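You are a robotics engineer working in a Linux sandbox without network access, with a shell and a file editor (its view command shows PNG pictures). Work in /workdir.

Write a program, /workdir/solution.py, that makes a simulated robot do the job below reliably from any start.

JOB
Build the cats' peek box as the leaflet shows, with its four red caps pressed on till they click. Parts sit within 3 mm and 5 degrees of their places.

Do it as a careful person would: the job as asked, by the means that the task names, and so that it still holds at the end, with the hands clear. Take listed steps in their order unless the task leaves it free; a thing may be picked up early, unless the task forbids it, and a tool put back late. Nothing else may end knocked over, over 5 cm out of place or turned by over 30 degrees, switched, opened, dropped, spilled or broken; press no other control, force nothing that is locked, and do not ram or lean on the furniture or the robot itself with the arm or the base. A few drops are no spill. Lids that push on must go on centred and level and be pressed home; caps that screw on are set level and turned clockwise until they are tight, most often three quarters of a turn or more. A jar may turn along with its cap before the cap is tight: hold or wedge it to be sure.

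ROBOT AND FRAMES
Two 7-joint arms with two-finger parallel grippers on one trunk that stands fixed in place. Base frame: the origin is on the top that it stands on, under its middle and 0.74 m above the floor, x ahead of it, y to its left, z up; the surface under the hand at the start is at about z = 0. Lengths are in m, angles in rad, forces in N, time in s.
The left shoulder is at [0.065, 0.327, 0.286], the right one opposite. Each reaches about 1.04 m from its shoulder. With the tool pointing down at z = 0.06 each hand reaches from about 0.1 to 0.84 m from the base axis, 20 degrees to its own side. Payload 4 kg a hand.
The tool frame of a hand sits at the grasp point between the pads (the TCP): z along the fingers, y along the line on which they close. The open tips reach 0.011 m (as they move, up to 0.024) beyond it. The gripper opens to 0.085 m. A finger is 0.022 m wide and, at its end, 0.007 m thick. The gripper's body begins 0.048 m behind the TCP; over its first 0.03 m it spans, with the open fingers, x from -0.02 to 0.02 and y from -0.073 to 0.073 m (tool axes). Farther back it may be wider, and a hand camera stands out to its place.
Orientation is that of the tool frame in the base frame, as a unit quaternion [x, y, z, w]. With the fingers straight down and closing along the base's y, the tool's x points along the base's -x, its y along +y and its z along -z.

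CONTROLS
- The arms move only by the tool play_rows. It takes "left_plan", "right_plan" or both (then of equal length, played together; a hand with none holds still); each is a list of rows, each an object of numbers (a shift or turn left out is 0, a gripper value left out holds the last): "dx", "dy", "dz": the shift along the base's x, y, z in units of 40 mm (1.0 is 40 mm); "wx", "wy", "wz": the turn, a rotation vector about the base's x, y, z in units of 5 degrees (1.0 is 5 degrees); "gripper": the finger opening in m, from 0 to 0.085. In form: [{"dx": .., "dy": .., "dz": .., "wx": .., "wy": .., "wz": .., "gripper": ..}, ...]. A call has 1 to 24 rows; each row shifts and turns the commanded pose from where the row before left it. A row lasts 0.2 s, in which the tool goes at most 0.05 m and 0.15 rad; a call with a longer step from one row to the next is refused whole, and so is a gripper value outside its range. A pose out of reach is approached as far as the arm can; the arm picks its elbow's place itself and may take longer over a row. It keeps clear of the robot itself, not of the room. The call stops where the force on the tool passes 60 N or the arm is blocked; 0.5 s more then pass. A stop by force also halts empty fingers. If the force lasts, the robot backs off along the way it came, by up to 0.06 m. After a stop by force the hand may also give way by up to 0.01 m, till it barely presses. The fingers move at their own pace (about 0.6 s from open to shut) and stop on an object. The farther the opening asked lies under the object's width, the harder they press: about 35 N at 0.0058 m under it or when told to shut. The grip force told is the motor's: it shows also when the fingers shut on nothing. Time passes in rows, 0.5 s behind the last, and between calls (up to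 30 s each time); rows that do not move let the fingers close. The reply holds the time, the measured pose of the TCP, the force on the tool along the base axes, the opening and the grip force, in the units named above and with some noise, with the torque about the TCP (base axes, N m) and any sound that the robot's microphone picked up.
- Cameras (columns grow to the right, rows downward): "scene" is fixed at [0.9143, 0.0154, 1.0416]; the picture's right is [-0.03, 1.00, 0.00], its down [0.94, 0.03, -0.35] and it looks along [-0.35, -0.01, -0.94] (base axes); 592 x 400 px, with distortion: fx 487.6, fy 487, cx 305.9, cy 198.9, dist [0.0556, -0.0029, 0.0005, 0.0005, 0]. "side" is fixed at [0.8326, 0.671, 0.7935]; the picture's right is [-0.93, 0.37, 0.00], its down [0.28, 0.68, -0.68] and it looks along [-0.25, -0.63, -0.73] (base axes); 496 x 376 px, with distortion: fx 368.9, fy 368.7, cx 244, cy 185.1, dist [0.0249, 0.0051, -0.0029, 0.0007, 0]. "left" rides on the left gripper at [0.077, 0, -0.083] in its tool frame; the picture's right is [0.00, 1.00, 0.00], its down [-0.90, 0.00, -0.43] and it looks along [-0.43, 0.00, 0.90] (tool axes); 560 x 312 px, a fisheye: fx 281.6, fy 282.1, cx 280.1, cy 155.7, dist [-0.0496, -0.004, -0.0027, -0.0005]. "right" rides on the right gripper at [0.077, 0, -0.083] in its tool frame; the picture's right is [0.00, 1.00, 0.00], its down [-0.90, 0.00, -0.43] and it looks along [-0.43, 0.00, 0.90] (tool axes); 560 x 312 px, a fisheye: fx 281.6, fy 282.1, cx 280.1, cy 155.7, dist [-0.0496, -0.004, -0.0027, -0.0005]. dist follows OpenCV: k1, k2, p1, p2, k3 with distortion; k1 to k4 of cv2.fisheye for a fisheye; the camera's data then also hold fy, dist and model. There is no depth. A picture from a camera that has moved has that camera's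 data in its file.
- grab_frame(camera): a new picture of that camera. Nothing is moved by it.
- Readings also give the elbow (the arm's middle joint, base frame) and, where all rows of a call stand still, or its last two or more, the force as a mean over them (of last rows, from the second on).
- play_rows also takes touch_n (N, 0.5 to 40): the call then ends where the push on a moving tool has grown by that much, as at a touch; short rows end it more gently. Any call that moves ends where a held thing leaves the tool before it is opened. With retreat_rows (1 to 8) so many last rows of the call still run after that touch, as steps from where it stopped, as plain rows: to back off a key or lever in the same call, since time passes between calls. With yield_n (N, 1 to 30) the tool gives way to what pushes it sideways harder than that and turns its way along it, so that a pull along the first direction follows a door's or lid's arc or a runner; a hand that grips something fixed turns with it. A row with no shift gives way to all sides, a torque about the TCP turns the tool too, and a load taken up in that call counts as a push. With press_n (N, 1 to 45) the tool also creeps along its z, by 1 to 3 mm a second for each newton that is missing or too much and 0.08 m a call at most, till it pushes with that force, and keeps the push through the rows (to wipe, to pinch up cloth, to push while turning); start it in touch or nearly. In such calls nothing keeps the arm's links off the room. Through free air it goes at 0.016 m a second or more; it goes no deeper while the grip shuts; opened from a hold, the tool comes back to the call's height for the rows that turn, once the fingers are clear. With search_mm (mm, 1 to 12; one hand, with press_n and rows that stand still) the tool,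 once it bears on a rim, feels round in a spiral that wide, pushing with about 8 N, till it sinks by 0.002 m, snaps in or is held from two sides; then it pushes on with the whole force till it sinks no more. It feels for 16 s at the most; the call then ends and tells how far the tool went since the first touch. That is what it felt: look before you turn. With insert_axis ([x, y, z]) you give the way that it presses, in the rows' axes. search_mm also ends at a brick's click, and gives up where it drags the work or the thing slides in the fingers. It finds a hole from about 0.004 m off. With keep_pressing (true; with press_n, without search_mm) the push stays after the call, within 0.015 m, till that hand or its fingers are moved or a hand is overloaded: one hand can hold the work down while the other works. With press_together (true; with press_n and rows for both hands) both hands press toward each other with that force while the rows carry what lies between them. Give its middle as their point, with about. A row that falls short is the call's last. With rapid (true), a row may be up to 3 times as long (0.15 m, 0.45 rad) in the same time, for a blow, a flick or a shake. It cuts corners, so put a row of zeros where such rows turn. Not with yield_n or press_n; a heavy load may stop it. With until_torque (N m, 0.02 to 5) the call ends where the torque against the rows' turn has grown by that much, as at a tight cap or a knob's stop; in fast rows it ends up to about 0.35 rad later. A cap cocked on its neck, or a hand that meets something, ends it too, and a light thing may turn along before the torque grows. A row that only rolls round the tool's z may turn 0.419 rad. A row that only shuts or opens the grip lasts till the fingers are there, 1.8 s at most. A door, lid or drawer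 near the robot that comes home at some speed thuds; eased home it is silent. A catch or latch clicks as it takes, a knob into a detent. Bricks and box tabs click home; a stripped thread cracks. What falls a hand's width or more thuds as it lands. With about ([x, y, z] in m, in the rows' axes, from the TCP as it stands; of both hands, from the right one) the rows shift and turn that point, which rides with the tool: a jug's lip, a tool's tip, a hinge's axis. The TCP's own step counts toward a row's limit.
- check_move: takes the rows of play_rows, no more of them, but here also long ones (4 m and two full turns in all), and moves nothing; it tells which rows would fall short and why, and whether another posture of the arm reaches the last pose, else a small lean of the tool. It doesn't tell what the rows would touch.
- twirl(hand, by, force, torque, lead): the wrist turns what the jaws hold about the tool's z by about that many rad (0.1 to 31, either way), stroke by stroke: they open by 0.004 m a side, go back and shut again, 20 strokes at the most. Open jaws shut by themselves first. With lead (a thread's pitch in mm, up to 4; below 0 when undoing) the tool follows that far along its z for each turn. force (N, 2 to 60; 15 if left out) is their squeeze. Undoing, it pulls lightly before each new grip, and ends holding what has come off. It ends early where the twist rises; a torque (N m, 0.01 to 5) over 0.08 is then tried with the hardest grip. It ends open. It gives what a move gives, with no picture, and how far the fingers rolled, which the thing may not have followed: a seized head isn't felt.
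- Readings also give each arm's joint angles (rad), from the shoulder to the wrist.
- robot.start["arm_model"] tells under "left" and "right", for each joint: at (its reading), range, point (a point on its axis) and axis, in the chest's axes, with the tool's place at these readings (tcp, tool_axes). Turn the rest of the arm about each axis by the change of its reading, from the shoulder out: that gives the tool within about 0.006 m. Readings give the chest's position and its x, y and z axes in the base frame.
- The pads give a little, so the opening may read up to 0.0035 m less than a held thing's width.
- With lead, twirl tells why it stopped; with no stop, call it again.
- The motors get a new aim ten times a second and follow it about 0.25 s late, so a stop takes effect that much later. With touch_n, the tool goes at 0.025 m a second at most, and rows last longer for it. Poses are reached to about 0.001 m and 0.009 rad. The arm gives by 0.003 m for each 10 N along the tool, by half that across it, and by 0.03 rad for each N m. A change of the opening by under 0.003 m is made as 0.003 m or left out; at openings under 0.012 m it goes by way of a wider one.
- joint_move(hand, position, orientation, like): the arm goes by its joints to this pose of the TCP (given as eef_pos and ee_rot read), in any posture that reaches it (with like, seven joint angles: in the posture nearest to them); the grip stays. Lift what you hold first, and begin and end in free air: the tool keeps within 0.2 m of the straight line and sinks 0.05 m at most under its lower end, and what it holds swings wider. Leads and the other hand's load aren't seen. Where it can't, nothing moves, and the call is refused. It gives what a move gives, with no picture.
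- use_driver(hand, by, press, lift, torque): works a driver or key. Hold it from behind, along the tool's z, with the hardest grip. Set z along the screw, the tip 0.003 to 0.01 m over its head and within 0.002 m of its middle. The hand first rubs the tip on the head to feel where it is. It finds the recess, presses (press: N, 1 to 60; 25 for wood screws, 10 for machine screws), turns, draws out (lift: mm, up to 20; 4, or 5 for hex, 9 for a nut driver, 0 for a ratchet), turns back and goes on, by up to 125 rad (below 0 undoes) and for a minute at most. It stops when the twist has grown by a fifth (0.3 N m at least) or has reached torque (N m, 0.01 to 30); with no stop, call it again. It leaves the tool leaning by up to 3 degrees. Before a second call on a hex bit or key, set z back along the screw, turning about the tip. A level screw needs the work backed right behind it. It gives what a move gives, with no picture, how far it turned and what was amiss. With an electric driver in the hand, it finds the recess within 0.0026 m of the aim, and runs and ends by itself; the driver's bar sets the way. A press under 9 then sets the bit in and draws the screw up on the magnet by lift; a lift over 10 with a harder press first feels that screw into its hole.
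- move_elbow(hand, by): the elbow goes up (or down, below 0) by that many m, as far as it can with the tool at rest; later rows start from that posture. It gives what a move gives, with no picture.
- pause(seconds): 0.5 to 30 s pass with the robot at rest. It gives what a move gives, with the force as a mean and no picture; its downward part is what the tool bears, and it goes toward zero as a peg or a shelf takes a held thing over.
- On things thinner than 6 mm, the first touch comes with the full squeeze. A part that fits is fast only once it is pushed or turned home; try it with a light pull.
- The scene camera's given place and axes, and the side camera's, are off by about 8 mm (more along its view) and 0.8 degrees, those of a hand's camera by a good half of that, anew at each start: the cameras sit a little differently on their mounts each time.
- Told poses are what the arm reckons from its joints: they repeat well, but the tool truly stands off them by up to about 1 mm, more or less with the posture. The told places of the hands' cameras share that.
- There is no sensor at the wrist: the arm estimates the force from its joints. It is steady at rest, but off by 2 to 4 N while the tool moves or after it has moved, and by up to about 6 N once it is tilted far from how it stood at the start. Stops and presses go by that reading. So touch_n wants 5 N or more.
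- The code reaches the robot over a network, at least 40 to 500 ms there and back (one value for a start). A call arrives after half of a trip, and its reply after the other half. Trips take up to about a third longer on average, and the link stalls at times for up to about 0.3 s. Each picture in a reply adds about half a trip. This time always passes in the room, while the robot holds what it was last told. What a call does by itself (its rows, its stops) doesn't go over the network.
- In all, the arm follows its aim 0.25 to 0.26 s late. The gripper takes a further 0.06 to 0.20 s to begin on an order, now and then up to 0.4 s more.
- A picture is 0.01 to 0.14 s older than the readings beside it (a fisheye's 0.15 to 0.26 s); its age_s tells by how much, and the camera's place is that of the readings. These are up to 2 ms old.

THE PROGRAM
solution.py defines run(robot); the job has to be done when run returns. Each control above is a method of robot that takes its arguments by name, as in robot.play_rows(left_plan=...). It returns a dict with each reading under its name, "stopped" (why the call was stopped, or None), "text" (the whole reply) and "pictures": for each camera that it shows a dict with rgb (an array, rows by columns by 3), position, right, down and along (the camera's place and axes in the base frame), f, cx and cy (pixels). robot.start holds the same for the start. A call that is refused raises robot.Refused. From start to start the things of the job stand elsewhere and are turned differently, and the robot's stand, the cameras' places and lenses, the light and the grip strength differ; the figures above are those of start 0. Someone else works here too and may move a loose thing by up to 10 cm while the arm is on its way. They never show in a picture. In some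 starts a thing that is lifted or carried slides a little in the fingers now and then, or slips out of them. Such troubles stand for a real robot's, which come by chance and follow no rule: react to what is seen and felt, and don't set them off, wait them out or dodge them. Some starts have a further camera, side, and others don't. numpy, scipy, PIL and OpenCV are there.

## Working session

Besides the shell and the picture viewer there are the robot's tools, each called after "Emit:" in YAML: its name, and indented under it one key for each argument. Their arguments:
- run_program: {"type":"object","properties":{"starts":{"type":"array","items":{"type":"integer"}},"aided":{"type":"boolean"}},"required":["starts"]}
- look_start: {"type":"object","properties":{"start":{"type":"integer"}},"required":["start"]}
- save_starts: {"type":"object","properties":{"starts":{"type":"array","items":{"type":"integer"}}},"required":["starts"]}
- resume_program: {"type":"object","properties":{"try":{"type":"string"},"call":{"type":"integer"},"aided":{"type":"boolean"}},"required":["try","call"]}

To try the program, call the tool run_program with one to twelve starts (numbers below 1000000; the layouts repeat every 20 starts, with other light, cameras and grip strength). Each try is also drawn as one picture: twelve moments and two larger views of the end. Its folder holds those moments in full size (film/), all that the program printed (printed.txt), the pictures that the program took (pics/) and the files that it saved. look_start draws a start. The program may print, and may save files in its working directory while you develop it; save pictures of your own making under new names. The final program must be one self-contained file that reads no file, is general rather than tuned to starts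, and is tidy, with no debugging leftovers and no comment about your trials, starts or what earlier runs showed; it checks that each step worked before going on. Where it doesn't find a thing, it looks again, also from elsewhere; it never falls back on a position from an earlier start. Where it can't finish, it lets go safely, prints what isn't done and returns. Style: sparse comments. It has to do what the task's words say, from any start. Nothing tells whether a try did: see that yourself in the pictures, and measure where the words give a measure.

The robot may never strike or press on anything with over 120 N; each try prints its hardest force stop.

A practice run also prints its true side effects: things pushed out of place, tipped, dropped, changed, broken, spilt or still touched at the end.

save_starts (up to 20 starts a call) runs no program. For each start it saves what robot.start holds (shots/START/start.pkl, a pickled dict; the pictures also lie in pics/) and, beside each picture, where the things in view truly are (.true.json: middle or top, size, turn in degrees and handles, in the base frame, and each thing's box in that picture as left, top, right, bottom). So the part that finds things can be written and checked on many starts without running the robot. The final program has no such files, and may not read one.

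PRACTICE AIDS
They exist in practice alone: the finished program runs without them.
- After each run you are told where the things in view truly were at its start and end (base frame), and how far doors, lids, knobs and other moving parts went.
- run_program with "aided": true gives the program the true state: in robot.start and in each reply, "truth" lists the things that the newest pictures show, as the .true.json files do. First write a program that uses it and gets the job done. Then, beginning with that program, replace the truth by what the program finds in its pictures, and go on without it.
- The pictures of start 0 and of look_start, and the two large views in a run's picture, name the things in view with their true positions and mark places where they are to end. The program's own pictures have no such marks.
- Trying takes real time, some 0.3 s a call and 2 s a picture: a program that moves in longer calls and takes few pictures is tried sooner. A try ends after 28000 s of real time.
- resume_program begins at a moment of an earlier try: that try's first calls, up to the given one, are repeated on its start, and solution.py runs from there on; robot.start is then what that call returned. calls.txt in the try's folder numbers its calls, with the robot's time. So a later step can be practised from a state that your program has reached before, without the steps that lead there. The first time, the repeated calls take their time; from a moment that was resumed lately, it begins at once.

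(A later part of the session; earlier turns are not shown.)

```bash
cd /workdir && cat src/i_job.py
```

```text
# ---------------------------------------------------------------- handling

DITHERS = np.array([(0, 0), (0, 0.6), (0, -0.6), (0.7, 0), (-0.7, 0), (0.8, 0.8), (-0.8, -0.8), (-0.8, 0.8),
                    (0.8, -0.8), (0, 1.4), (0, -1.4), (1.6, 0), (-1.6, 0)]) * MM
FREE_SPOTS = np.array(list(itertools.product(np.arange(-0.28, 0.1, 0.025), np.arange(-0.47, 0.34, 0.025))))


class Handler(Planner):
    """Takes parts, passes them from hand to hand, and puts them down."""

    def opening(self, part, tool, width):
        """The opening that leaves the fingers most room on both of their sides."""
        obstacles, way = self.obstacles(part), np.array([backed(tool, by) for by in (0.002, 0.015, 0.03)])

        def closeness(w):
            outside = [gripper(w).pick([i, i + 1]).at(way).gap(obstacles).min() for i in range(0, 10, 2)]
            return np.exp(-np.array([(w - width) / 2, *outside]) / 0.002).sum()

        return min(np.minimum(width + np.array([26, 21, 17, 14, 11, 8]) * MM, WIDE_OPEN), key=closeness)

    def pick(self, part, arm, g):
        G, width = (column[g] for column in grasps(part.shape)[:2])
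        opening = self.opening(part, part.local @ G, width)
        self.travel(arm, backed(part.local @ G, STAND_OFF), opening)
        view, scene, before = self.snap(arm), self.standing(part), part.local
        fit([view], [part], {part: sigma(2, 2, 0.5, 0.3, 0.3, 1.5)}, scene)
        share, seen = support([view], part, scene)
        if share < 0.4 and seen > 15:
            part.local = before
            raise Setback(f'the {part.shape.name} is not where it was')
        goal = part.local @ G
        stopped = arm.slide(backed(goal, 0.025), touch_n=8)
        if not stopped:
            stopped = arm.steer(goal, 0.005, rest=1, touch_n=7)
        if apart(arm.at(), goal)[0] > 0.003:
            arm.slide(backed(arm.aim, STAND_OFF))
            raise Setback(f'the fingers could not get round the {part.shape.name}')
        if stopped:
            arm.slide(backed(arm.aim, 0.5 * MM))
        self.take(arm, part, G, width, opening)
        up = part.at(self.tools())[:3, 2] * np.sign(part.at(self.tools())[2, 2])
        self.check(arm, arm.slide(shifted(arm.aim, 0.018 * (up if up[2] > 0.9 else EZ)), 0.006, touch_n=15))

    def take(self, arm, part, G, width, opening):
        arm.set_grip(0)
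        if not arm.holds(width, 0.0035):
            arm.set_grip(opening)
            arm.slide(backed(arm.aim, STAND_OFF))
            raise Setback(f'the fingers missed the {part.shape.name}')
        arm.held, arm.grip = part, arm.width()
        off_aim = offset(inv(arm.at()) @ part.at(self.tools()), inv(G))
        part.parent, part.local = arm.side, nudged(inv(G), off_aim * (1, 0, 1, 0, 1, 0))

    def release(self, arm):
        part, arm.held = arm.held, None
        part.parent, part.local = None, part.at(self.tools())
        if part.shape is LONG_DIVIDER and arm.grip < 0.008:
            # Nothing holds it upright yet: its rocking has to die down between barely open fingers.
            arm.play([], 0.008, rest=44)
        arm.set_grip(self.opening(part, arm.at(), arm.grip))
        arm.slide(backed(arm.aim, STAND_OFF), 0.017, rest=2)

    def hand_over(self, part, meeting, taker, g):
        giver = self.other(taker)
        G, width = (column[g] for column in grasps(part.shape)[:2])
        self.park(taker)
        self.travel(giver, meeting @ inv(part.local))
        self.travel(taker, backed(part.at(self.tools()) @ G, 0.09), width + 0.018)
        for by in (0.04, 0):
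            view = self.snap(taker)
            self.gauge(giver, [self.snap(giver), view])
            goal = view.told @ view.mount.local @ inv(view.eye()) @ part.at(self.tools()) @ G
            stopped = taker.steer(backed(goal, by), 0.005, rest=2, touch_n=8)
            if stopped or not giver.holds(giver.grip):
                taker.slide(backed(taker.aim, 0.08))
                self.check(giver, stopped)
        self.take(taker, part, G, width, width + 0.018)
        giver.held = None
        giver.set_grip(giver.grip + 0.018)
        giver.slide(backed(giver.aim, 0.09), 0.02)
        self.park(giver)
        self.check(taker)

    def gauge(self, arm, views, box=False):
        """Measures how a part sits in a hand, and with box where that stands, both as this hand reckons."""
        part, scene = arm.held, self.standing()
        firm = sigma(1, 0.3, 0.7, 0.3, 0.3, 0.3) * np.repeat([1, 1 if part.shape in (POST, *PANELS) else 3], 3)
        slack = firm + sigma(2, 0, 3, 0, 3, 0)
        free, things = {view: ARM_ERROR for view in views if view.side != arm.side}, self.built() * box
        if box:
            self.floor.local = on_mat(self.floor.local)
            free[self.floor] = sigma(3, 3, 1, 0.15, 0.15, 1)
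        stayed = Thing(part.shape, part.local, arm.side)
        fit(views, things or [stayed], free, self.things, (5, 4, 3, 2.2, 1.6, 1.2))
        fit(views, [stayed], {stayed: firm}, scene, (1.6, 1.2, 1, 0.8))
        jolts = RANDOM.normal(size=(4000, 6)) * sigma(5, 0.3, 6, 0.3, 12, 0.3) * RANDOM.uniform(0.1, 1, (4000, 1))
        guesses = np.array([pose(jolt[:3], rot(jolt[3:])) for jolt in jolts]) @ part.local
        scores = EdgeField(views, scene).scores(part.shape, views[0].tools[arm.side] @ guesses, 1.0, 120)
        moved = [Thing(part.shape, T, arm.side) for T in guesses[distinct(part.shape, guesses, scores, 5, 0.002)]]
        for trial in moved:
            fit(views, [trial], {trial: slack}, scene, (2, 1.6, 1.2, 1, 0.8))
        best = max([stayed, *moved], key=lambda trial: support(views, trial, scene)[0] + 0.04 * (trial is stayed))
        if best is not stayed:
            part.local = best.local
        fit(views, [part, *things], {part: firm if best is stayed else slack, **free}, self.things, (1.4, 1.1, 0.9, 0.8))
        if box and pooled_support(views, things, self.things) < 0.45:
            raise Setback('the box is not as it was')
        if support(views, part, scene)[0] < 0.48:
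            raise BadHold(f'the {part.shape.name} is not to be made out in the hand')

    def shove(self, part):
        """Pushes a part that the fingers can't get round to where they can."""
        arm, start, push = self.plan_shove(part)
        self.travel(arm, shifted(start, STAND_OFF * EZ), 0)
        arm.slide(shifted(start, 0.02 * EZ), touch_n=8)
        if arm.steer(start, 0.004, rest=1, touch_n=6):
            arm.slide(shifted(arm.aim, MM * EZ))
        arm.slide(shifted(arm.aim, push), 0.005, rest=1, touch_n=9)
        moved = max((arm.at() - start)[:3, 3] @ unit(push) - 0.004, 0)
        part.local = shifted(part.local, moved * unit(push))
        back = shifted(arm.aim, -0.003 * unit(push))
        arm.play(paced(arm.aim, [back, shifted(back, STAND_OFF * EZ)], 0.015), rest=1)
        arm.set_grip(0.045)

    def set_down(self, arm):
        """Lowers what a hand holds on to free ground, and lets go of it there."""
        self.check(arm)
        part = arm.held
        spots = apply(self.board.local, np.c_[FREE_SPOTS, np.zeros(len(FREE_SPOTS))])
        tools = np.array([pose(spot, turn(EZ, yaw) @ arm.aim[:3, :3]) for spot in spots for yaw in (-90, 0, 90)])
        points = apply(tools, self.bulk(arm).dotted(0.025))
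        tools[:, 2, 3] += (Relief(self.obstacles(), CLEARANCE).at(points) - points[..., 2]).max(1)
        beside = Relief(self.obstacles(), 0.055).at(apply(tools @ part.local, part.shape.filling))
        within_reach = arm.posture(np.array([tool_pose(spot * (1, 1, 0)) for spot in tools[:, :3, 3]]))[0] > 0.36
        cost = (arm.strain(tools) + 50 * tools[:, 2, 3] - 5 * within_reach + 3 * (beside > MAT_TOP + 2 * MM).mean(1)
                + np.linalg.norm(tools[:, :3, 3] - arm.aim[:3, 3], axis=1))
        goal = tools[cost.argmin()]
        self.travel(arm, shifted(goal, CLEARANCE * EZ))
        arm.slide(shifted(goal, -0.02 * EZ), 0.003, touch_n=6)
        self.release(arm)


# ---------------------------------------------------------------- fitting a part

class Fitting:
    """Brings a held part down on to its seat, watched by both hands' cameras."""

    def __init__(self, job, arm, seat):
        self.job, self.arm, self.part, self.seat = job, arm, arm.held, seat
        self.cameras, self.gates = [arm], np.array(GATES[self.part.shape]) * MM
        self.hover, self.aside, self.dithers = self.gates[0] + 0.018, np.zeros(2), itertools.cycle(DITHERS)

    def place(self):
        return self.job.floor.at() @ self.seat

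    def goal(self, height):
        return shifted(self.place() @ pose(np.r_[self.aside, 0]), height * EZ) @ inv(self.part.local)

    def heights(self):
        """How high each corner of the part is over its place."""
        marks = self.part.shape.marks
        return (apply(self.part.at(self.job.tools()), marks) - apply(self.place(), marks))[:, 2]

    def measure(self):
        self.job.check(self.arm)
        self.job.gauge(self.arm, [self.job.snap(arm) for arm in self.cameras], box=True)

    def lower(self, height, step, force=6):
        stopped = self.arm.steer(self.goal(height), step, rest=2, touch_n=force)
        self.job.check(self.arm)
        return stopped

    def lift(self, height):
        rise = max(height - self.heights().min(), 0)
        self.job.check(self.arm, self.arm.slide(shifted(self.arm.aim, rise * EZ), 0.005))

    def carry_out(self):
        job, arm, shape = self.job, self.arm, self.part.shape
        self.cameras, self.aside = [arm], np.zeros(2)
        job.travel(arm, self.goal(self.hover))
        views = [job.snap(arm)]
        with contextlib.suppress(Setback):
            views.append(job.look_at(self.part, 0.17 + shape.radius / 3, views, [job.other(arm)], self.hover))
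            self.cameras.append(job.other(arm))
        job.check(arm)
        job.gauge(arm, views, box=True)
        self.lower(self.gates[0] + 0.009, 0.005)
        self.measure()
        for gate in self.gates:
            self.thread(gate)
        if shape is not CAP:
            self.send_home()

    def thread(self, gate):
        """Passes a height where the part has to thread in; where it catches, lifts it out and aims anew."""
        stages = np.arange(gate - 0.007, 0.004, -0.014) if gate == self.gates[-1] else []
        for _ in range(5):
            for over, step in ((0.006, 0.004), (0.0025, 0.003)):
                if self.heights().mean() > gate + over + MM:
                    self.lower(gate + over, step)
            if all(self.sinks(height, gate) for height in [max(gate - 0.007, -MM), *stages[1:]]):
                return
            heights = self.heights()
            self.aside = next(self.dithers)
            if np.ptp(heights) > 0.002:
                self.aside = self.aside - 0.5 * MM * unit((heights - heights.mean()) @ self.part.shape.marks[:, :2])
            self.lift(gate + 0.006)
            self.measure()
        raise Setback(f'the {self.part.shape.name} does not go in')

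    def sinks(self, height, gate):
        """Lowers the part, and tells whether all of it came along."""
        cap = self.part.shape is CAP
        self.lower(height, 0.002 if height > gate - 0.01 else 0.004, 11 if self.part.shape in (CAP, POST) else 6)
        self.measure()
        height = max(height, 0)
        return self.heights().max() < (gate - 1.4 * MM if cap else height + min(0.45 * (gate - height), 3.2 * MM))

    def send_home(self):
        for force in (6, 10, 16):
            if self.heights().max() > 0.0012:
                self.lower(-0.0003 * force, 0.003, force)
                self.measure()
            if np.ptp(self.heights()) > 0.006:
                break
        if self.heights().mean() > 0.003:
            raise Setback(f'the {self.part.shape.name} does not go home')


# ---------------------------------------------------------------- the job

class Job(Handler):
    def __init__(self, robot):
        super().__init__(robot)
        self.known, self.clicked = set(), set()

    def undone(self):
        return [shape for shape in SEATS if self.open_seats(shape)]

    def unpressed(self):
        return [t for t in self.built() if t.shape is CAP and t not in self.clicked]

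    def progress(self):
        return len(self.built()) + len(self.clicked)

    def build(self):
        """Takes step after step, till the box is done or a dozen in a row have brought it no further."""
        self.survey()
        best, stalls, lost, doubtful = 0, 0, None, False
        while (self.undone() or self.unpressed()) and stalls < 12:
            try:
                for arm in self.arms:
                    if arm.held:
                        self.set_down(arm)
                if doubtful:
                    self.review()
                if lost:
                    self.hunt(lost.shape, lost.near)
                lost, doubtful = None, False
                if self.unpressed():
                    self.press(self.unpressed()[0])
                else:
                    self.add(self.undone()[0])
            except Setback as setback:
                print('Setback:', setback)
                self.known.clear()
                lost, doubtful = setback if isinstance(setback, Lost) else lost, True
            stalls += 1
            if self.progress() > best:
                best, stalls = self.progress(), 0
                # What the lid will shut in is looked over once more before it goes on.
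                doubtful |= self.undone()[:1] == [LID]

    def add(self, shape):
        """Fits one more part of a shape."""
        if not self.loose(shape):
            self.hunt(shape)
        views = []
        for part in self.loose(shape):
            if part not in self.known and not self.inspect(part, views):
                self.things.remove(part)
                raise Lost(shape, part.centre())
            self.known.add(part)
            for seat in self.open_seats(shape):
                if misfit(shape, part.local, self.floor.at() @ seat) < SEATED:
                    part.parent, part.local = self.floor, seat
                    return
        parts = self.loose(shape)
        if not parts:
            raise Setback(f'no {shape.name} is to be found')
        plan = self.plan([t for t in parts if self.over_box(t.centre()[None])] or parts, self.open_seats(shape))
        if not plan.holds:
            self.shove(plan.part)
            raise Setback(f'the {shape.name} had to be pushed clear')
        part, (arm, g), clicks = plan.part, plan.holds[0], self.clicks
        with self.attempt(arm, part.local @ grasps(shape)[0][g]):
            self.pick(part, arm, g)
            if plan.seat is None:
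                raise BadHold(f'the {shape.name} has to be laid down and taken anew')
            if plan.meeting is not None:
                self.hand_over(part, plan.meeting, *plan.holds[1])
        arm = plan.holds[-1][0]
        with self.attempt(arm, self.floor.at() @ plan.seat @ inv(part.local)):
            self.fit_in(arm, plan.seat)
        self.release(arm)
        if self.clicks > clicks:
            self.clicked.add(part)
        self.confirm(part, plan.seat)

    def fit_in(self, arm, seat):
        """Seats a held part; after a setback the box is looked over, and if it is whole the part is tried again."""
        fitting, count = Fitting(self, arm, seat), len(self.built())
        for tries_left in (2, 1, 0):
            try:
                return fitting.carry_out()
            except Setback as setback:
                if isinstance(setback, (Lost, BadHold)) or not tries_left:
                    raise
                print('Setback:', setback)
            fitting.lift(fitting.hover)
            self.review()
            if len(self.built()) < count:
                raise Setback('the box has come apart')

    @contextlib.contextmanager
    def attempt(self, arm, tool):
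        """Notes a hand's pose where it leads to a setback, so that the next plan prefers another."""
        try:
            yield
        except Setback as setback:
            if not isinstance(setback, Lost):
                arm.failures.append(tool)
            raise

    def confirm(self, part, seat):
        views = [self.snap(arm) for arm in self.arms]
        part.parent, part.local = self.floor, seat
        self.register(views, part)
        if not self.sits(part, views):
            part.parent, part.local = None, part.at()
            self.known.discard(part)

    def press(self, cap):
        """Presses a cap home with the shut fingertips, harder if no click is heard."""
        crown = apply(cap.at(), CAP_HEIGHT * EZ[None])[0]
        tools = np.array([tool_pose(crown + tip_reach(0) * EZ, yaw) for yaw in range(0, 360, 30)])
        options = [(strain + np.linalg.norm(offset(T, arm.aim) * (3, 3, 3, 0.3, 0.3, 0.3)), arm, T)
                   for arm in self.arms for strain, T in zip(arm.strain(shifted(tools, 0.03 * EZ)), tools)]
        _, arm, goal = min(options, key=lambda option: option[0])
        self.travel(arm, shifted(goal, 0.025 * EZ), 0)
        clicks = self.clicks
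        arm.steer(shifted(goal, -0.003 * EZ), 0.004, touch_n=6)
        on_pin = bool(-0.0025 < arm.at()[2, 3] - goal[2, 3] < 0.008)
        for force in (25, 45) * on_pin:
            if self.clicks == clicks:
                arm.play([], rest=10, press_n=force, insert_axis=[0, 0, -1])
        if on_pin and self.clicks == clicks:
            arm.slide(shifted(arm.at(), -0.017 * EZ), 0.0015, rest=3)
        home = self.clicks > clicks or on_pin and arm.at()[2, 3] < goal[2, 3] + 0.8 * MM
        arm.slide(shifted(arm.aim, STAND_OFF * EZ), 0.01, rest=2)
        arm.set_grip(0.045)
        if not home:
            raise Setback('a cap did not click')
        self.clicked.add(cap)


def run(robot):
    job = Job(robot)
    try:
        job.build()
    except Setback as setback:
        print('Stopped:', setback)
    for arm in job.arms:
        with contextlib.suppress(Setback):
            if arm.held:
                job.set_down(arm)
            job.park(arm)
    print('Not done:', [shape.name for shape in job.undone()])
```

```bash
cd /workdir && cat src/h_plan.py src/g_find.py
```

```text
# ---------------------------------------------------------------- choosing grasps

HAND_OVER_COST = 3.0
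STAND_OFF = 0.05


def pinches(shape):
    """Ways to pinch a part: spot, closing axis, way in, width, the tips' depth past the spot (mm), and drawback."""
    if shape is POST:
        for across, z, depth, pitch in itertools.product((EX, EY), (28, 42, 56), (4, 14), range(0, 360, 15)):
            yield (0, 0, z), across, turn(across, pitch) @ -EZ, 25.8, depth, (14 - depth) / 25 + (56 - z) / 200
        for across, z, pitch in itertools.product((EX, EY), (20, 30, 42, 52, 62), (90, 270)):
            yield (0, 0, z), across, turn(across, pitch) @ -EZ, 25.8, -5, 2 + abs(z - 36) / 50
    elif shape is CAP:
        for yaw, (z, depth), pitch in itertools.product(range(0, 180, 30), ((10, 7), (10, 3), (13, 4)), range(0, 360, 15)):
            across = turn(EZ, yaw) @ EX
            yield (0, 0, z), across, turn(across, pitch) @ -EZ, 23.8, depth, (z - depth - 3) / 8
    elif shape is LID:
        for yaw, pitch in itertools.product(range(0, 180, 30), range(-45, 46, 15)):
            across = turn(EZ, yaw) @ EX
            yield (0, 0, 20), across, turn(across, pitch) @ -EZ, 21.6, 10 - abs(pitch) / 15, 0
    else:
        end, _, height = shape.hi / MM
        for x in np.arange(-8, 9) * 10:
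            for (z, way), pitch in itertools.product(((height - 9, -EZ), (9, EZ)), range(-45, 46, 15)):
                if abs(x) < end - 9:
                    yield (x, 0, z), EY, turn(EY, pitch) @ way, 5, 9, abs(pitch) / 100
            for way, depth in itertools.product((EY, -EY), (1.8, 7)):
                if abs(x) < end - 9:
                    yield (x, 0, height / 2), EZ, way, height, depth, 0.5 - depth / 20
            for way, roll, depth in itertools.product((EY, -EY), (-28, -20, -10, 10, 20, 28), (0, 1.8)):
                if abs(x) < end - 20 and x % 20 == 0:
                    R, (sine, cosine) = turn(EX, roll), turn(EZ, abs(roll))[1, :2]
                    yield ((x, 0, height / 2), R @ EZ, R @ way, height * cosine + 5 * sine, depth + height / 2 * sine,
                           1 + abs(roll) / 20 - depth / 10)
        for side, z, pitch in itertools.product((-1, 1), (10, height / 2, height - 10), range(-45, 46, 15)):
            yield (side * (end - 9), 0, z), EY, turn(EY, pitch) @ EX * -side, 5, 9, 0.3


@functools.cache
def grasps(shape):
    """Tool poses in a part's frame, the part's width between the pads, and each one's drawback."""
    rows = []
    for (spot, across, way, width, depth, cost), flip in itertools.product(pinches(shape), (1, -1)):
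        G = pose(np.array(spot) * MM + way * (depth * MM - tip_reach(width * MM)),
                 np.column_stack([np.cross(flip * across, way), flip * across, way]))
        if gripper(width * MM).pick(slice(2, None)).at(G).gap(shape.core) > 2 * MM:
            off_centre = apply(inv(G), shape.middle[None])[0, 0]
            rows.append((G, width * MM, cost + 5 * abs(off_centre + 0.02) * (shape in PANELS)))
    return [np.array(column) for column in zip(*rows)]


def tightness(gaps, least=0.4 * MM):
    return np.where(gaps > least, 0.5 * (1 - gaps / 0.012) ** 2, np.inf)


def hardship(arm, tools, widths, obstacles):
    """How awkward it is to bring the fingers to each of these poses; infinite where it can't be done."""
    _, first, back = np.unique(np.c_[tools.reshape(-1, 16), widths].round(4) + 0, True, True, axis=0)
    tools, widths = tools[first], widths[first]
    cost = sum(arm.strain(T) for T in (tools, backed(tools, STAND_OFF), shifted(tools, 0.09 * EZ))) / 3
    cost = np.where(leaning(tools) < 1.7, cost + 0.8 * leaning(tools) ** 2, np.inf)
    for failed in arm.failures:
        cost += 1.5 * np.exp(-(np.linalg.norm(tools[:, :3, 3] - failed[:3, 3], axis=1) / 0.02) ** 2
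                             - (np.linalg.norm(tools[:, :3, :3] - failed[:3, :3], axis=(1, 2)) / 0.6) ** 2)
    obstacles = obstacles.pick(np.linalg.norm(obstacles.poses[:, :3, 3] - tools[0, :3, 3], axis=1)
                               < 0.45 + np.linalg.norm(obstacles.half, axis=1))
    for width in np.unique(widths):
        for slack, by in ((0, 0), (0.012, 0), (0.012, 0.015), (0.012, 0.033), (0.012, STAND_OFF)):
            which = np.flatnonzero(np.isfinite(cost) & (widths == width))
            if len(which):
                hand = gripper(width + slack)
                hand = hand.grown(0.003 * (np.arange(len(hand.half))[:, None] > 3))
                cost[which] += tightness(hand.at(backed(tools[which], by)).gap(obstacles, 0.012))
    return cost[back.ravel()]


class Plan:
    """Which hand takes a part and how; with a hand-over, which takes it from there and where."""

    def __init__(self, cost, part, seat, holds, meeting=None):
        self.cost, self.part, self.seat, self.holds, self.meeting = cost, part, seat, holds, meeting


class Planner(Lookout):
    def pick_costs(self, part):
        poses, widths, costs = grasps(part.shape)
        return {arm: costs + hardship(arm, part.local @ poses, widths, self.obstacles(part)) for arm in self.arms}

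    def seat_costs(self, shape, seat, obstacles):
        """For each hand and grasp, the cost of filling a seat, and the best way round for the part to sit."""
        poses, widths, _ = grasps(shape)
        seats, result = seat @ np.array(shape.alike), {}
        tools = (self.floor.at() @ seats)[:, None] @ poses
        for arm in self.arms:
            cost = hardship(arm, tools.reshape(-1, 4, 4), np.tile(widths, len(seats)), obstacles)
            cost = cost.reshape(len(seats), -1)
            result[arm] = cost.min(0), seats[cost.argmin(0)]
        return result

    def plan(self, parts, seats):
        """The next move of the best pairing of parts and seats; failing that, just a hold on a part, or none."""
        picks = [self.pick_costs(part) for part in parts]
        fills = [self.seat_costs(parts[0].shape, seat, self.obstacles(*parts)) for seat in seats]
        table = np.array([[min(min((pick[arm] + fill[arm][0]).min(),
                                   pick[arm].min() + fill[self.other(arm)][0].min() + HAND_OVER_COST + 1, 50)
                               for arm in self.arms) for fill in fills] for pick in picks])
        pairs = sorted(zip(*optimize.linear_sum_assignment(table)), key=lambda pair: table[pair])
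        for i, j in pairs + sorted(np.ndindex(table.shape), key=lambda pair: table[pair]):
            best = None
            for arm in self.arms:
                cost = picks[i][arm] + fills[j][arm][0]
                g = cost.argmin()
                if cost[g] < (best.cost if best else np.inf):
                    best = Plan(cost[g], parts[i], fills[j][arm][1][g], [(arm, g)])
            for arm in self.arms:
                best = self.plan_hand_over(parts[i], arm, picks[i][arm], *fills[j][self.other(arm)], best)
            if best:
                return best
        cost, part, arm = min(((pick[arm], part, arm) for part, pick in zip(parts, picks) for arm in self.arms),
                              key=lambda option: option[0].min())
        return Plan(cost.min(), part, None, [(arm, cost.argmin())] if cost.min() < np.inf else [])

    def plan_hand_over(self, part, giver, pick, fill, seats, best):
        """A plan with a hand-over, if that beats the best one so far."""
        poses, widths, costs = grasps(part.shape)
        taker, fill, tried = self.other(giver), fill + costs, 0
        for g in np.argsort(pick):
            bound = (best.cost if best else 50) - HAND_OVER_COST - pick[g]
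            takes = np.flatnonzero(fill < bound)
            if not len(takes) or tried > 8:
                break
            cost = fill[takes]
            for width in np.unique(widths[takes]):
                which = widths[takes] == width
                for mine, theirs, by, least in ((0, 0, 0, 0.5), (0.016, 0, 0, 0.5), (0, 0.016, 0, 3), (0, 0.016, 0.02, 3)):
                    hands = gripper(width + theirs).at(backed(poses[takes[which]], by))
                    cost[which] += tightness(hands.gap(gripper(widths[g] + mine).at(poses[g]), 0.012), least * MM) / 2
            for k in np.argsort(cost)[:3]:
                if cost[k] < bound:
                    tried += 1
                    strain, meeting = self.meeting(part, giver, g, takes[k])
                    total = pick[g] + cost[k] + strain + HAND_OVER_COST
                    if total < (best.cost if best else np.inf):
                        best = Plan(total, part, seats[takes[k]], [(giver, g), (taker, takes[k])], meeting)
        return best

    def meeting(self, part, giver, first, second):
        """The cost of the best pose in the air for a part held by both hands, and that pose."""
        shape, (poses, widths, _) = part.shape, grasps(part.shape)
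        wrists = backed(poses[[first, second]], WRIST_TO_TCP)[:, :3, 3]
        across = swing(unit(wrists[0] - wrists[1]), giver.outward * EY)
        turns = [turn(EZ, yaw) @ turn(EY, spin) @ across for yaw in (-25, 0, 25) for spin in range(0, 360, 20)]
        spots = [(x, y, 0) for x in (0.44, 0.51, 0.58) for y in np.arange(-0.24, 0.35, 0.08)]
        T = placed(shape, np.repeat(spots, len(turns), 0), np.tile(turns, (len(spots), 1, 1)))
        T = T[np.maximum(leaning(T @ poses[first]), leaning(T @ poses[second])) < 1.75]
        if not len(T):
            return np.inf, None
        hands = [gripper(widths[g] + 0.02).at(poses[g]) for g in (first, second)]
        points = apply(T, Boxes.join([shape.hull, *hands]).dotted(0.04))
        T[:, 2, 3] += (Relief(self.obstacles(part), 0.03).at(points) + 0.03 - points[..., 2]).max(1)
        centres = middle(shape, T)
        cost = (4 * centres[:, 2] + 0.4 * self.over_box(centres, 0.02)
                + 0.5 * np.linalg.norm(centres - part.centre(), axis=1) - 0.6)
        for arm, g in ((giver, first), (self.other(giver), second)):
            for by in (0, 0.09):
                cost += arm.strain(backed(T @ poses[g], by)) / 2 + 0.05 * leaning(T @ poses[g]) ** 2
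        return max(cost.min(), 0), T[cost.argmin()]

    def shoves(self, part):
        """Ways to push a part along, those first that leave it most in the open."""
        others, shape = self.obstacles(part), part.shape
        ways = rot(np.radians(np.arange(0, 360, 10))[:, None] * EZ) @ EX
        pushes = ways[:, None] * np.arange(0.02, 0.085, 0.01)[:, None]
        ends = shifted(np.tile(part.local, (*pushes.shape[:2], 1, 1)), pushes + MM * EZ)
        blocked = np.minimum.accumulate(shape.hull.at(ends).gap(others), axis=1) < -2 * MM
        points = apply(ends, shape.hull.dotted(0.01))
        hemmed = (Relief(others, 0.024).at(points) > points[..., 2].min() + 2 * MM).mean(-1)
        astray = np.maximum(abs(apply(inv(self.board.local), middle(shape, ends))[..., :2]) - (0.15, 0.4), 0).sum(-1)
        cost = hemmed + blocked + 20 * astray + RANDOM.uniform(0, 0.15, blocked.shape)
        best = cost.argmin(1)
        return [pushes[i, best[i]] for i in np.argsort(cost.min(1))]

    def plan_shove(self, part):
        """A hand, the pose for its shut fingers just behind a part, and the push from there."""
        ground, body = Relief(self.obstacles(part)), part.shape.hull.at(part.local)
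        dots = np.r_[gripper(0).pick(slice(4)).grown(MM).dotted(0.003), gripper(0).grown(4 * MM).dotted(0.015)]
        dots = dots[(dots[:, 2] > tip_reach(0) - 0.01) ^ (dots[:, 2] < -0.01)]
        for push in self.shoves(part):
            way, aside = unit(push), RANDOM.uniform(-1, 1, 300) ** 3 * part.shape.radius
            yaws = math.degrees(math.atan2(way[1], way[0])) + 90 * RANDOM.integers(4, size=len(aside))
            tools = np.array([tool_pose(part.centre() + np.cross(EZ, way) * by, yaw) for by, yaw in zip(aside, yaws)])
            tools[:, :3, 3] -= way * RANDOM.uniform(0.015, part.shape.radius + 0.025, (len(tools), 1))
            points = apply(tools, dots)
            tools[:, 2, 3] += np.max([(ground.at(points + push * f) - points[..., 2]).max(1)
                                      for f in np.linspace(0, 1, 9)], 0) + 0.5 * MM
            gaps = [gripper(0).at(shifted(tools, by)).gap(body) for by in (0 * way, 0.02 * EZ, 0.01 * way)]
            fits = (np.minimum(gaps[0], gaps[1]) > 2 * MM) & (gaps[2] < -2.5 * MM)
            options = [(np.where(fits, arm.strain(tools) + arm.strain(shifted(tools, push + STAND_OFF * EZ))
                                 + 30 * abs(aside) + 30 * tools[:, 2, 3], np.inf), arm) for arm in self.arms]
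            cost, arm = min(options, key=lambda option: option[0].min())
            if cost.min() < np.inf:
                return arm, tools[cost.argmin()], push
        raise Setback(f'there is no way to get at the {part.shape.name}')


# ---------------------------------------------------------------- finding the parts

CREDIBLE, SURE = 0.54, 0.7
DISTRICTS = [(0.06, -0.45), (0.05, -0.22), (0.08, 0.02), (0.02, 0.28), (-0.08, -0.38), (0.06, 0.48)]
MOUNTING = sigma(5, 5, 5, 0.6, 0.6, 0.6)
ARM_ERROR = sigma(1.5, 1.5, 1.5, 0.25, 0.25, 0.25)
SEATED = 0.0022
# Spots on the floor's top and on the mat beside it, with their chroma under a neutral light.
SWATCHES = [(np.array([(x, y, z) for x in range(-70, 71, 20) for y in ys]) * MM, chroma)
            for ys, z, chroma in (((-45, -20, 20, 45), 16, (0.13, 0.37)), ((-110, 110), 0, (-0.075, -0.065)))]


def find_mat(views, centre, reach):
    """The pose of the mat within reach (x, y) of a centre, as the best match of a blue oblong, or None."""
    cell, best, found = 0.005, 0.15, None
    span = BOARD.hi[:2] + reach + 0.03
    grid = np.stack(np.meshgrid(*(np.arange(-s, s, cell) for s in span), [MAT_TOP], indexing='ij'), -1)[:, :, 0]
    size = np.round(BOARD.hi[1::-1] / cell).astype(int) * 2 + 1
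    tints = [view.tint('blue') * view.open_sight() for view in views]
    for yaw in range(-20, 21):
        spots = apply(flat(centre[0], centre[1], 0, yaw), grid)
        cells = [view.cells(view.project(spots)) for view in views]
        blue = (sum(tint[at] for tint, at in zip(tints, cells))
                / (sum(view.open_sight()[at] for view, at in zip(views, cells)) + 0.1))
        inner, outer = (cv2.boxFilter(blue, -1, tuple(size + rim), normalize=False) for rim in (0, 10))
        score = (3 * inner - 2 * outer) / size.prod() * (abs(grid[..., :2]) < reach).all(-1)
        if score.max() > best:
            best, found = score.max(), flat(*spots.reshape(-1, 3)[score.argmax(), :2], 0, yaw)
    return found


def lead(views, thing, scene):
    """By how much the pictures favour a thing's pose over its lookalikes."""
    merits = [merit(views, Thing(thing.shape, T), scene) for T in lookalikes(thing.shape, thing.local)]
    return merits[0] - max(merits[1:], default=-100)


def on_mat(T):
    return flat(T[0, 3], T[1, 3], MAT_TOP, math.degrees(math.atan2(T[1, 0], T[0, 0])))


def marker(spot):
    """A stand-in to look at for the patch of table round a spot."""
    return Thing(PATCH, pose((spot[0], spot[1], 0)))


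class Lookout(Room):
    """Finds the parts, and keeps track of them."""

    def survey(self):
        for arm in self.arms:
            arm.slide(shifted(arm.aim, max(0, 0.34 - arm.aim[2, 3]) * EZ))
            arm.repose(tool_pose((0.47, arm.outward * 0.4, 0.34), arm.outward * 60))
        scene = View(self.robot.grab_frame(camera='scene')['pictures']['scene'])
        self.board = Thing(BOARD, self.locate_mat([scene], (0.52, 0), (0.2, 0.35)))
        self.limits = surroundings(self.board.local)
        views = self.calibrate()
        self.balance(views)
        for spot in self.districts()[:4]:
            views += self.look_round(marker(spot), 0.31, 3)
        self.board.local = self.locate_mat(views, self.board.centre(), (0.06, 0.06))
        fit(views, [self.board], {self.board: sigma(10, 10, 0.1, 0.05, 0.05, 1)}, self.things, (6, 5, 4, 3, 2, 1.5, 1))
        self.things.append(self.board)
        self.limits = surroundings(self.board.local)
        for shape, (x, y), reach in [(LID, (-0.065, -0.28), (0.15, 0.15)), *[(s, (0, 0.28), (0.2, 0.15)) for s in PANELS],
                                     (POST, (0.04, -0.2), (0.18, 0.4)), (CAP, (0.04, 0), (0.18, 0.5))]:
            for thing in self.candidates(views, shape, apply(self.board.local, np.array([[x, y, 0]]))[0], reach):
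                if self.missing(shape) and self.has_room(thing):
                    self.things.append(thing)
            if shape is LONG_DIVIDER:
                self.adjust(views)
        for shape in SEATS:
            self.hunt(shape)

    def locate_mat(self, views, centre, reach):
        for spots in ((), (0.25, -0.25), (0.0,)):
            views += [view for y in spots for view in self.look_round(marker((0.55, y)), 0.36, 2)]
            found = find_mat(views, centre, reach)
            if found is not None:
                return found
        raise Setback('the mat is not to be seen')

    def calibrate(self):
        """Finds the floor, and from it how the hands' cameras truly sit."""
        centre = self.board.centre()
        for distance in (0.25, 0.3):
            views = [view for arm in self.arms for view in self.look_round(marker(centre), distance, 4, [arm])]
            for T in search(views, FLOOR, centre, (0.15, 0.15), [self.board], count=3):
                self.floor = Thing(FLOOR, on_mat(T))
                for arm in self.arms:
                    arm.mount.local = np.eye(4)
                free = {self.floor: sigma(10, 10, 0.05, 0.02, 0.02, 3), **{arm.mount: MOUNTING for arm in self.arms}}
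                fit(views, [self.floor], free, (), (12, 10, 8, 8, 6, 6, 4, 4, 3, 3, 2, 2, 1.5))
                self.things = [self.floor]
                self.adjust(views)
                if min(support([view], self.floor)[0] for view in views) > CREDIBLE:
                    return views
                for view in views:
                    view.local = np.eye(4)
        raise Setback('the floor is not to be seen')

    def balance(self, views):
        for arm in self.arms:
            casts = [np.median(np.concatenate([view.chroma(apply(self.floor.local, spots)) for view in views
                                               if view.side == arm.side]), 0) - chroma for spots, chroma in SWATCHES]
            arm.mount.cast = np.float32(np.clip(np.mean(casts, 0), -0.2, 0.2))

    def adjust(self, views):
        """Makes the cameras' mounts and the things agree best with all the views."""
        free = {arm.mount: MOUNTING for arm in self.arms}
        free.update({view: sigma(0.4, 0.4, 0.4, 0.06, 0.06, 0.06) for view in views})
        things = [t for t in self.things if t.shape is not BOARD]
        free.update({t: sigma(2, 2, 0.05 if t is self.floor else 1, 0.05, 0.05, 1) for t in things})
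        fit(views, things, free, self.things, (2, 1.5, 1, 1, 0.8, 0.8))

    def districts(self):
        return list(apply(self.board.local, np.array([(x, y, 0) for x, y in DISTRICTS])))

    def missing(self, shape):
        return max(len(SEATS.get(shape, ())), 1) - sum(t.shape is shape for t in self.things)

    def has_room(self, thing):
        """Whether a thing would rest on something there, and not inside it."""
        others = Boxes.join([self.limits.pick([0])] + [t.shape.core.at(t.at()) for t in self.standing(thing)])
        inside = others.distance(apply(thing.local, thing.shape.filling)) < -MM
        return inside.mean() < 0.2 and thing.shape.hull.at(thing.local).gap(others) < 0.005

    def haunts(self, shape):
        """Likely poses in which a part is hard to make out by its colour: in the rack, or in the box."""
        poses = [self.floor.at() @ seat for seat in self.open_seats(shape)]
        if shape is LONG_DIVIDER:
            poses += [T @ pose((0, 0, 0.6 * MM), turn(EX, lean)) for T in poses for lean in (-15, 15)]
        return poses + [self.board.local @ seat(x, y, 10.5) for x, y in RACK if shape is POST]

    def candidates(self, views, shape, centre, reach, tumbled=False, seeds=()):
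        """The poses of a shape near a spot that the views bear out, best first."""
        scene = self.standing()
        count = 3 + 2 * self.missing(shape)
        poses = [T for anyhow in {False, tumbled} for T in search(views, shape, centre, reach, scene, (), anyhow, count)]
        poses += [T for T in self.haunts(shape) if (abs(T[:2, 3] - centre[:2]) < reach).all()]
        things = [Thing(shape, T) for T in [*seeds, *poses]]
        things = [t for t in things if self.has_room(t) or t.local[2, 3] > 0]
        things = [t for t in things if refine(views, t, scene) > CREDIBLE and self.has_room(t)]
        return sorted(things, key=lambda t: -merit(views, t, scene))

    def inspect(self, thing, views):
        """Looks at a loose thing from near by till its pose is beyond doubt, adding to views; tells if it is there."""
        distance, searched = 0.17 + thing.shape.radius / 2, False
        for _ in range(7):
            near = [v for v in views if np.linalg.norm(v.eye()[:3, 3] - thing.centre()) < 1.6 * distance
                    and v.open_sight()[v.cells(v.project(thing.centre()))]]
            scene = self.standing(thing)
            if len(near) >= 2:
                trial = Thing(thing.shape, thing.local)
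                share = refine(near, trial, scene)
                if share < SURE and len(near) >= 3 and not searched:
                    self.things.remove(thing)
                    found = self.candidates(near, thing.shape, thing.centre(), (0.02, 0.02), True, [trial.local])
                    self.things.append(thing)
                    if not found:
                        return False
                    trial, share, searched = found[0], SURE, True
                if share > CREDIBLE:
                    thing.local = trial.local
                    if (share >= SURE or searched) and lead(near, thing, scene) > (15 if thing.shape is POST else 4):
                        return True
            views.append(self.look_at(thing, distance, near))
        return searched

    def hunt(self, shape, near=None):
        """Searches till all the parts of a shape are accounted for: round a spot first, and then all over."""
        for spot in [near] * 2 * (near is not None) + self.districts():
            if not self.missing(shape):
                return
            views = self.look_round(marker(spot), 0.26, 4)
            for thing in self.candidates(views, shape, np.array(spot), (0.15, 0.15), True):
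                if self.missing(shape) and self.has_room(thing):
                    self.things.append(thing)
                    if not self.inspect(thing, views):
                        self.things.remove(thing)

    def register(self, views, *without):
        """Lays the box on some views, with a little play for each arm's reckoning; gives its support."""
        things = [t for t in self.built() if t not in without]
        free = {self.floor: sigma(3, 3, 0.5, 0.05, 0.05, 1), **{view: ARM_ERROR for view in views}}
        fit(views, things, free, self.things, (4, 3, 2.2, 1.6, 1.2, 1, 0.8))
        return pooled_support(views, things, self.things)

    def sits(self, part, views):
        """Whether the views show a part of the box on its seat, or too little of it to doubt that."""
        trial, scene = Thing(part.shape, part.at()), self.standing(part)
        fit(views, [trial], {trial: sigma(2, 2, 3, 1, 1, 2)}, scene)
        share, seen = support(views, trial, scene)
        return ((share - CREDIBLE) * seen > -5 and lead(views, trial, scene) > -10
                and misfit(part.shape, trial.local, part.at()) < SEATED + 0.04 / (seen + 1))

    def review(self):
        """Looks the box over: finds it again if it has moved, and takes the parts that do not sit for loose ones."""
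        views = self.look_round(marker(self.floor.centre()), 0.27, 4)
        if self.register(views) < CREDIBLE:
            scene = [t for t in self.standing() if t not in self.built()]
            places = [T @ way for T in search(views, FLOOR, self.floor.centre(), (0.12, 0.12), scene, count=4)
                      for way in FLOOR.alike]
            tried = []
            for T in [self.floor.local] + [T for T in places if apart(T, self.floor.local)[1] < 90]:
                self.floor.local = on_mat(T)
                for view in views:
                    view.local = np.eye(4)
                tried.append((self.register(views), self.floor.local))
            self.floor.local = max(tried, key=lambda trial: trial[0])[1]
            self.register(views)
        for shape in reversed(SEATS):
            for part in self.built():
                if part.shape is shape and not self.sits(part, views):
                    part.parent, part.local = None, part.at()
            if shape is LID and not self.open_seats(LID):
                break
```

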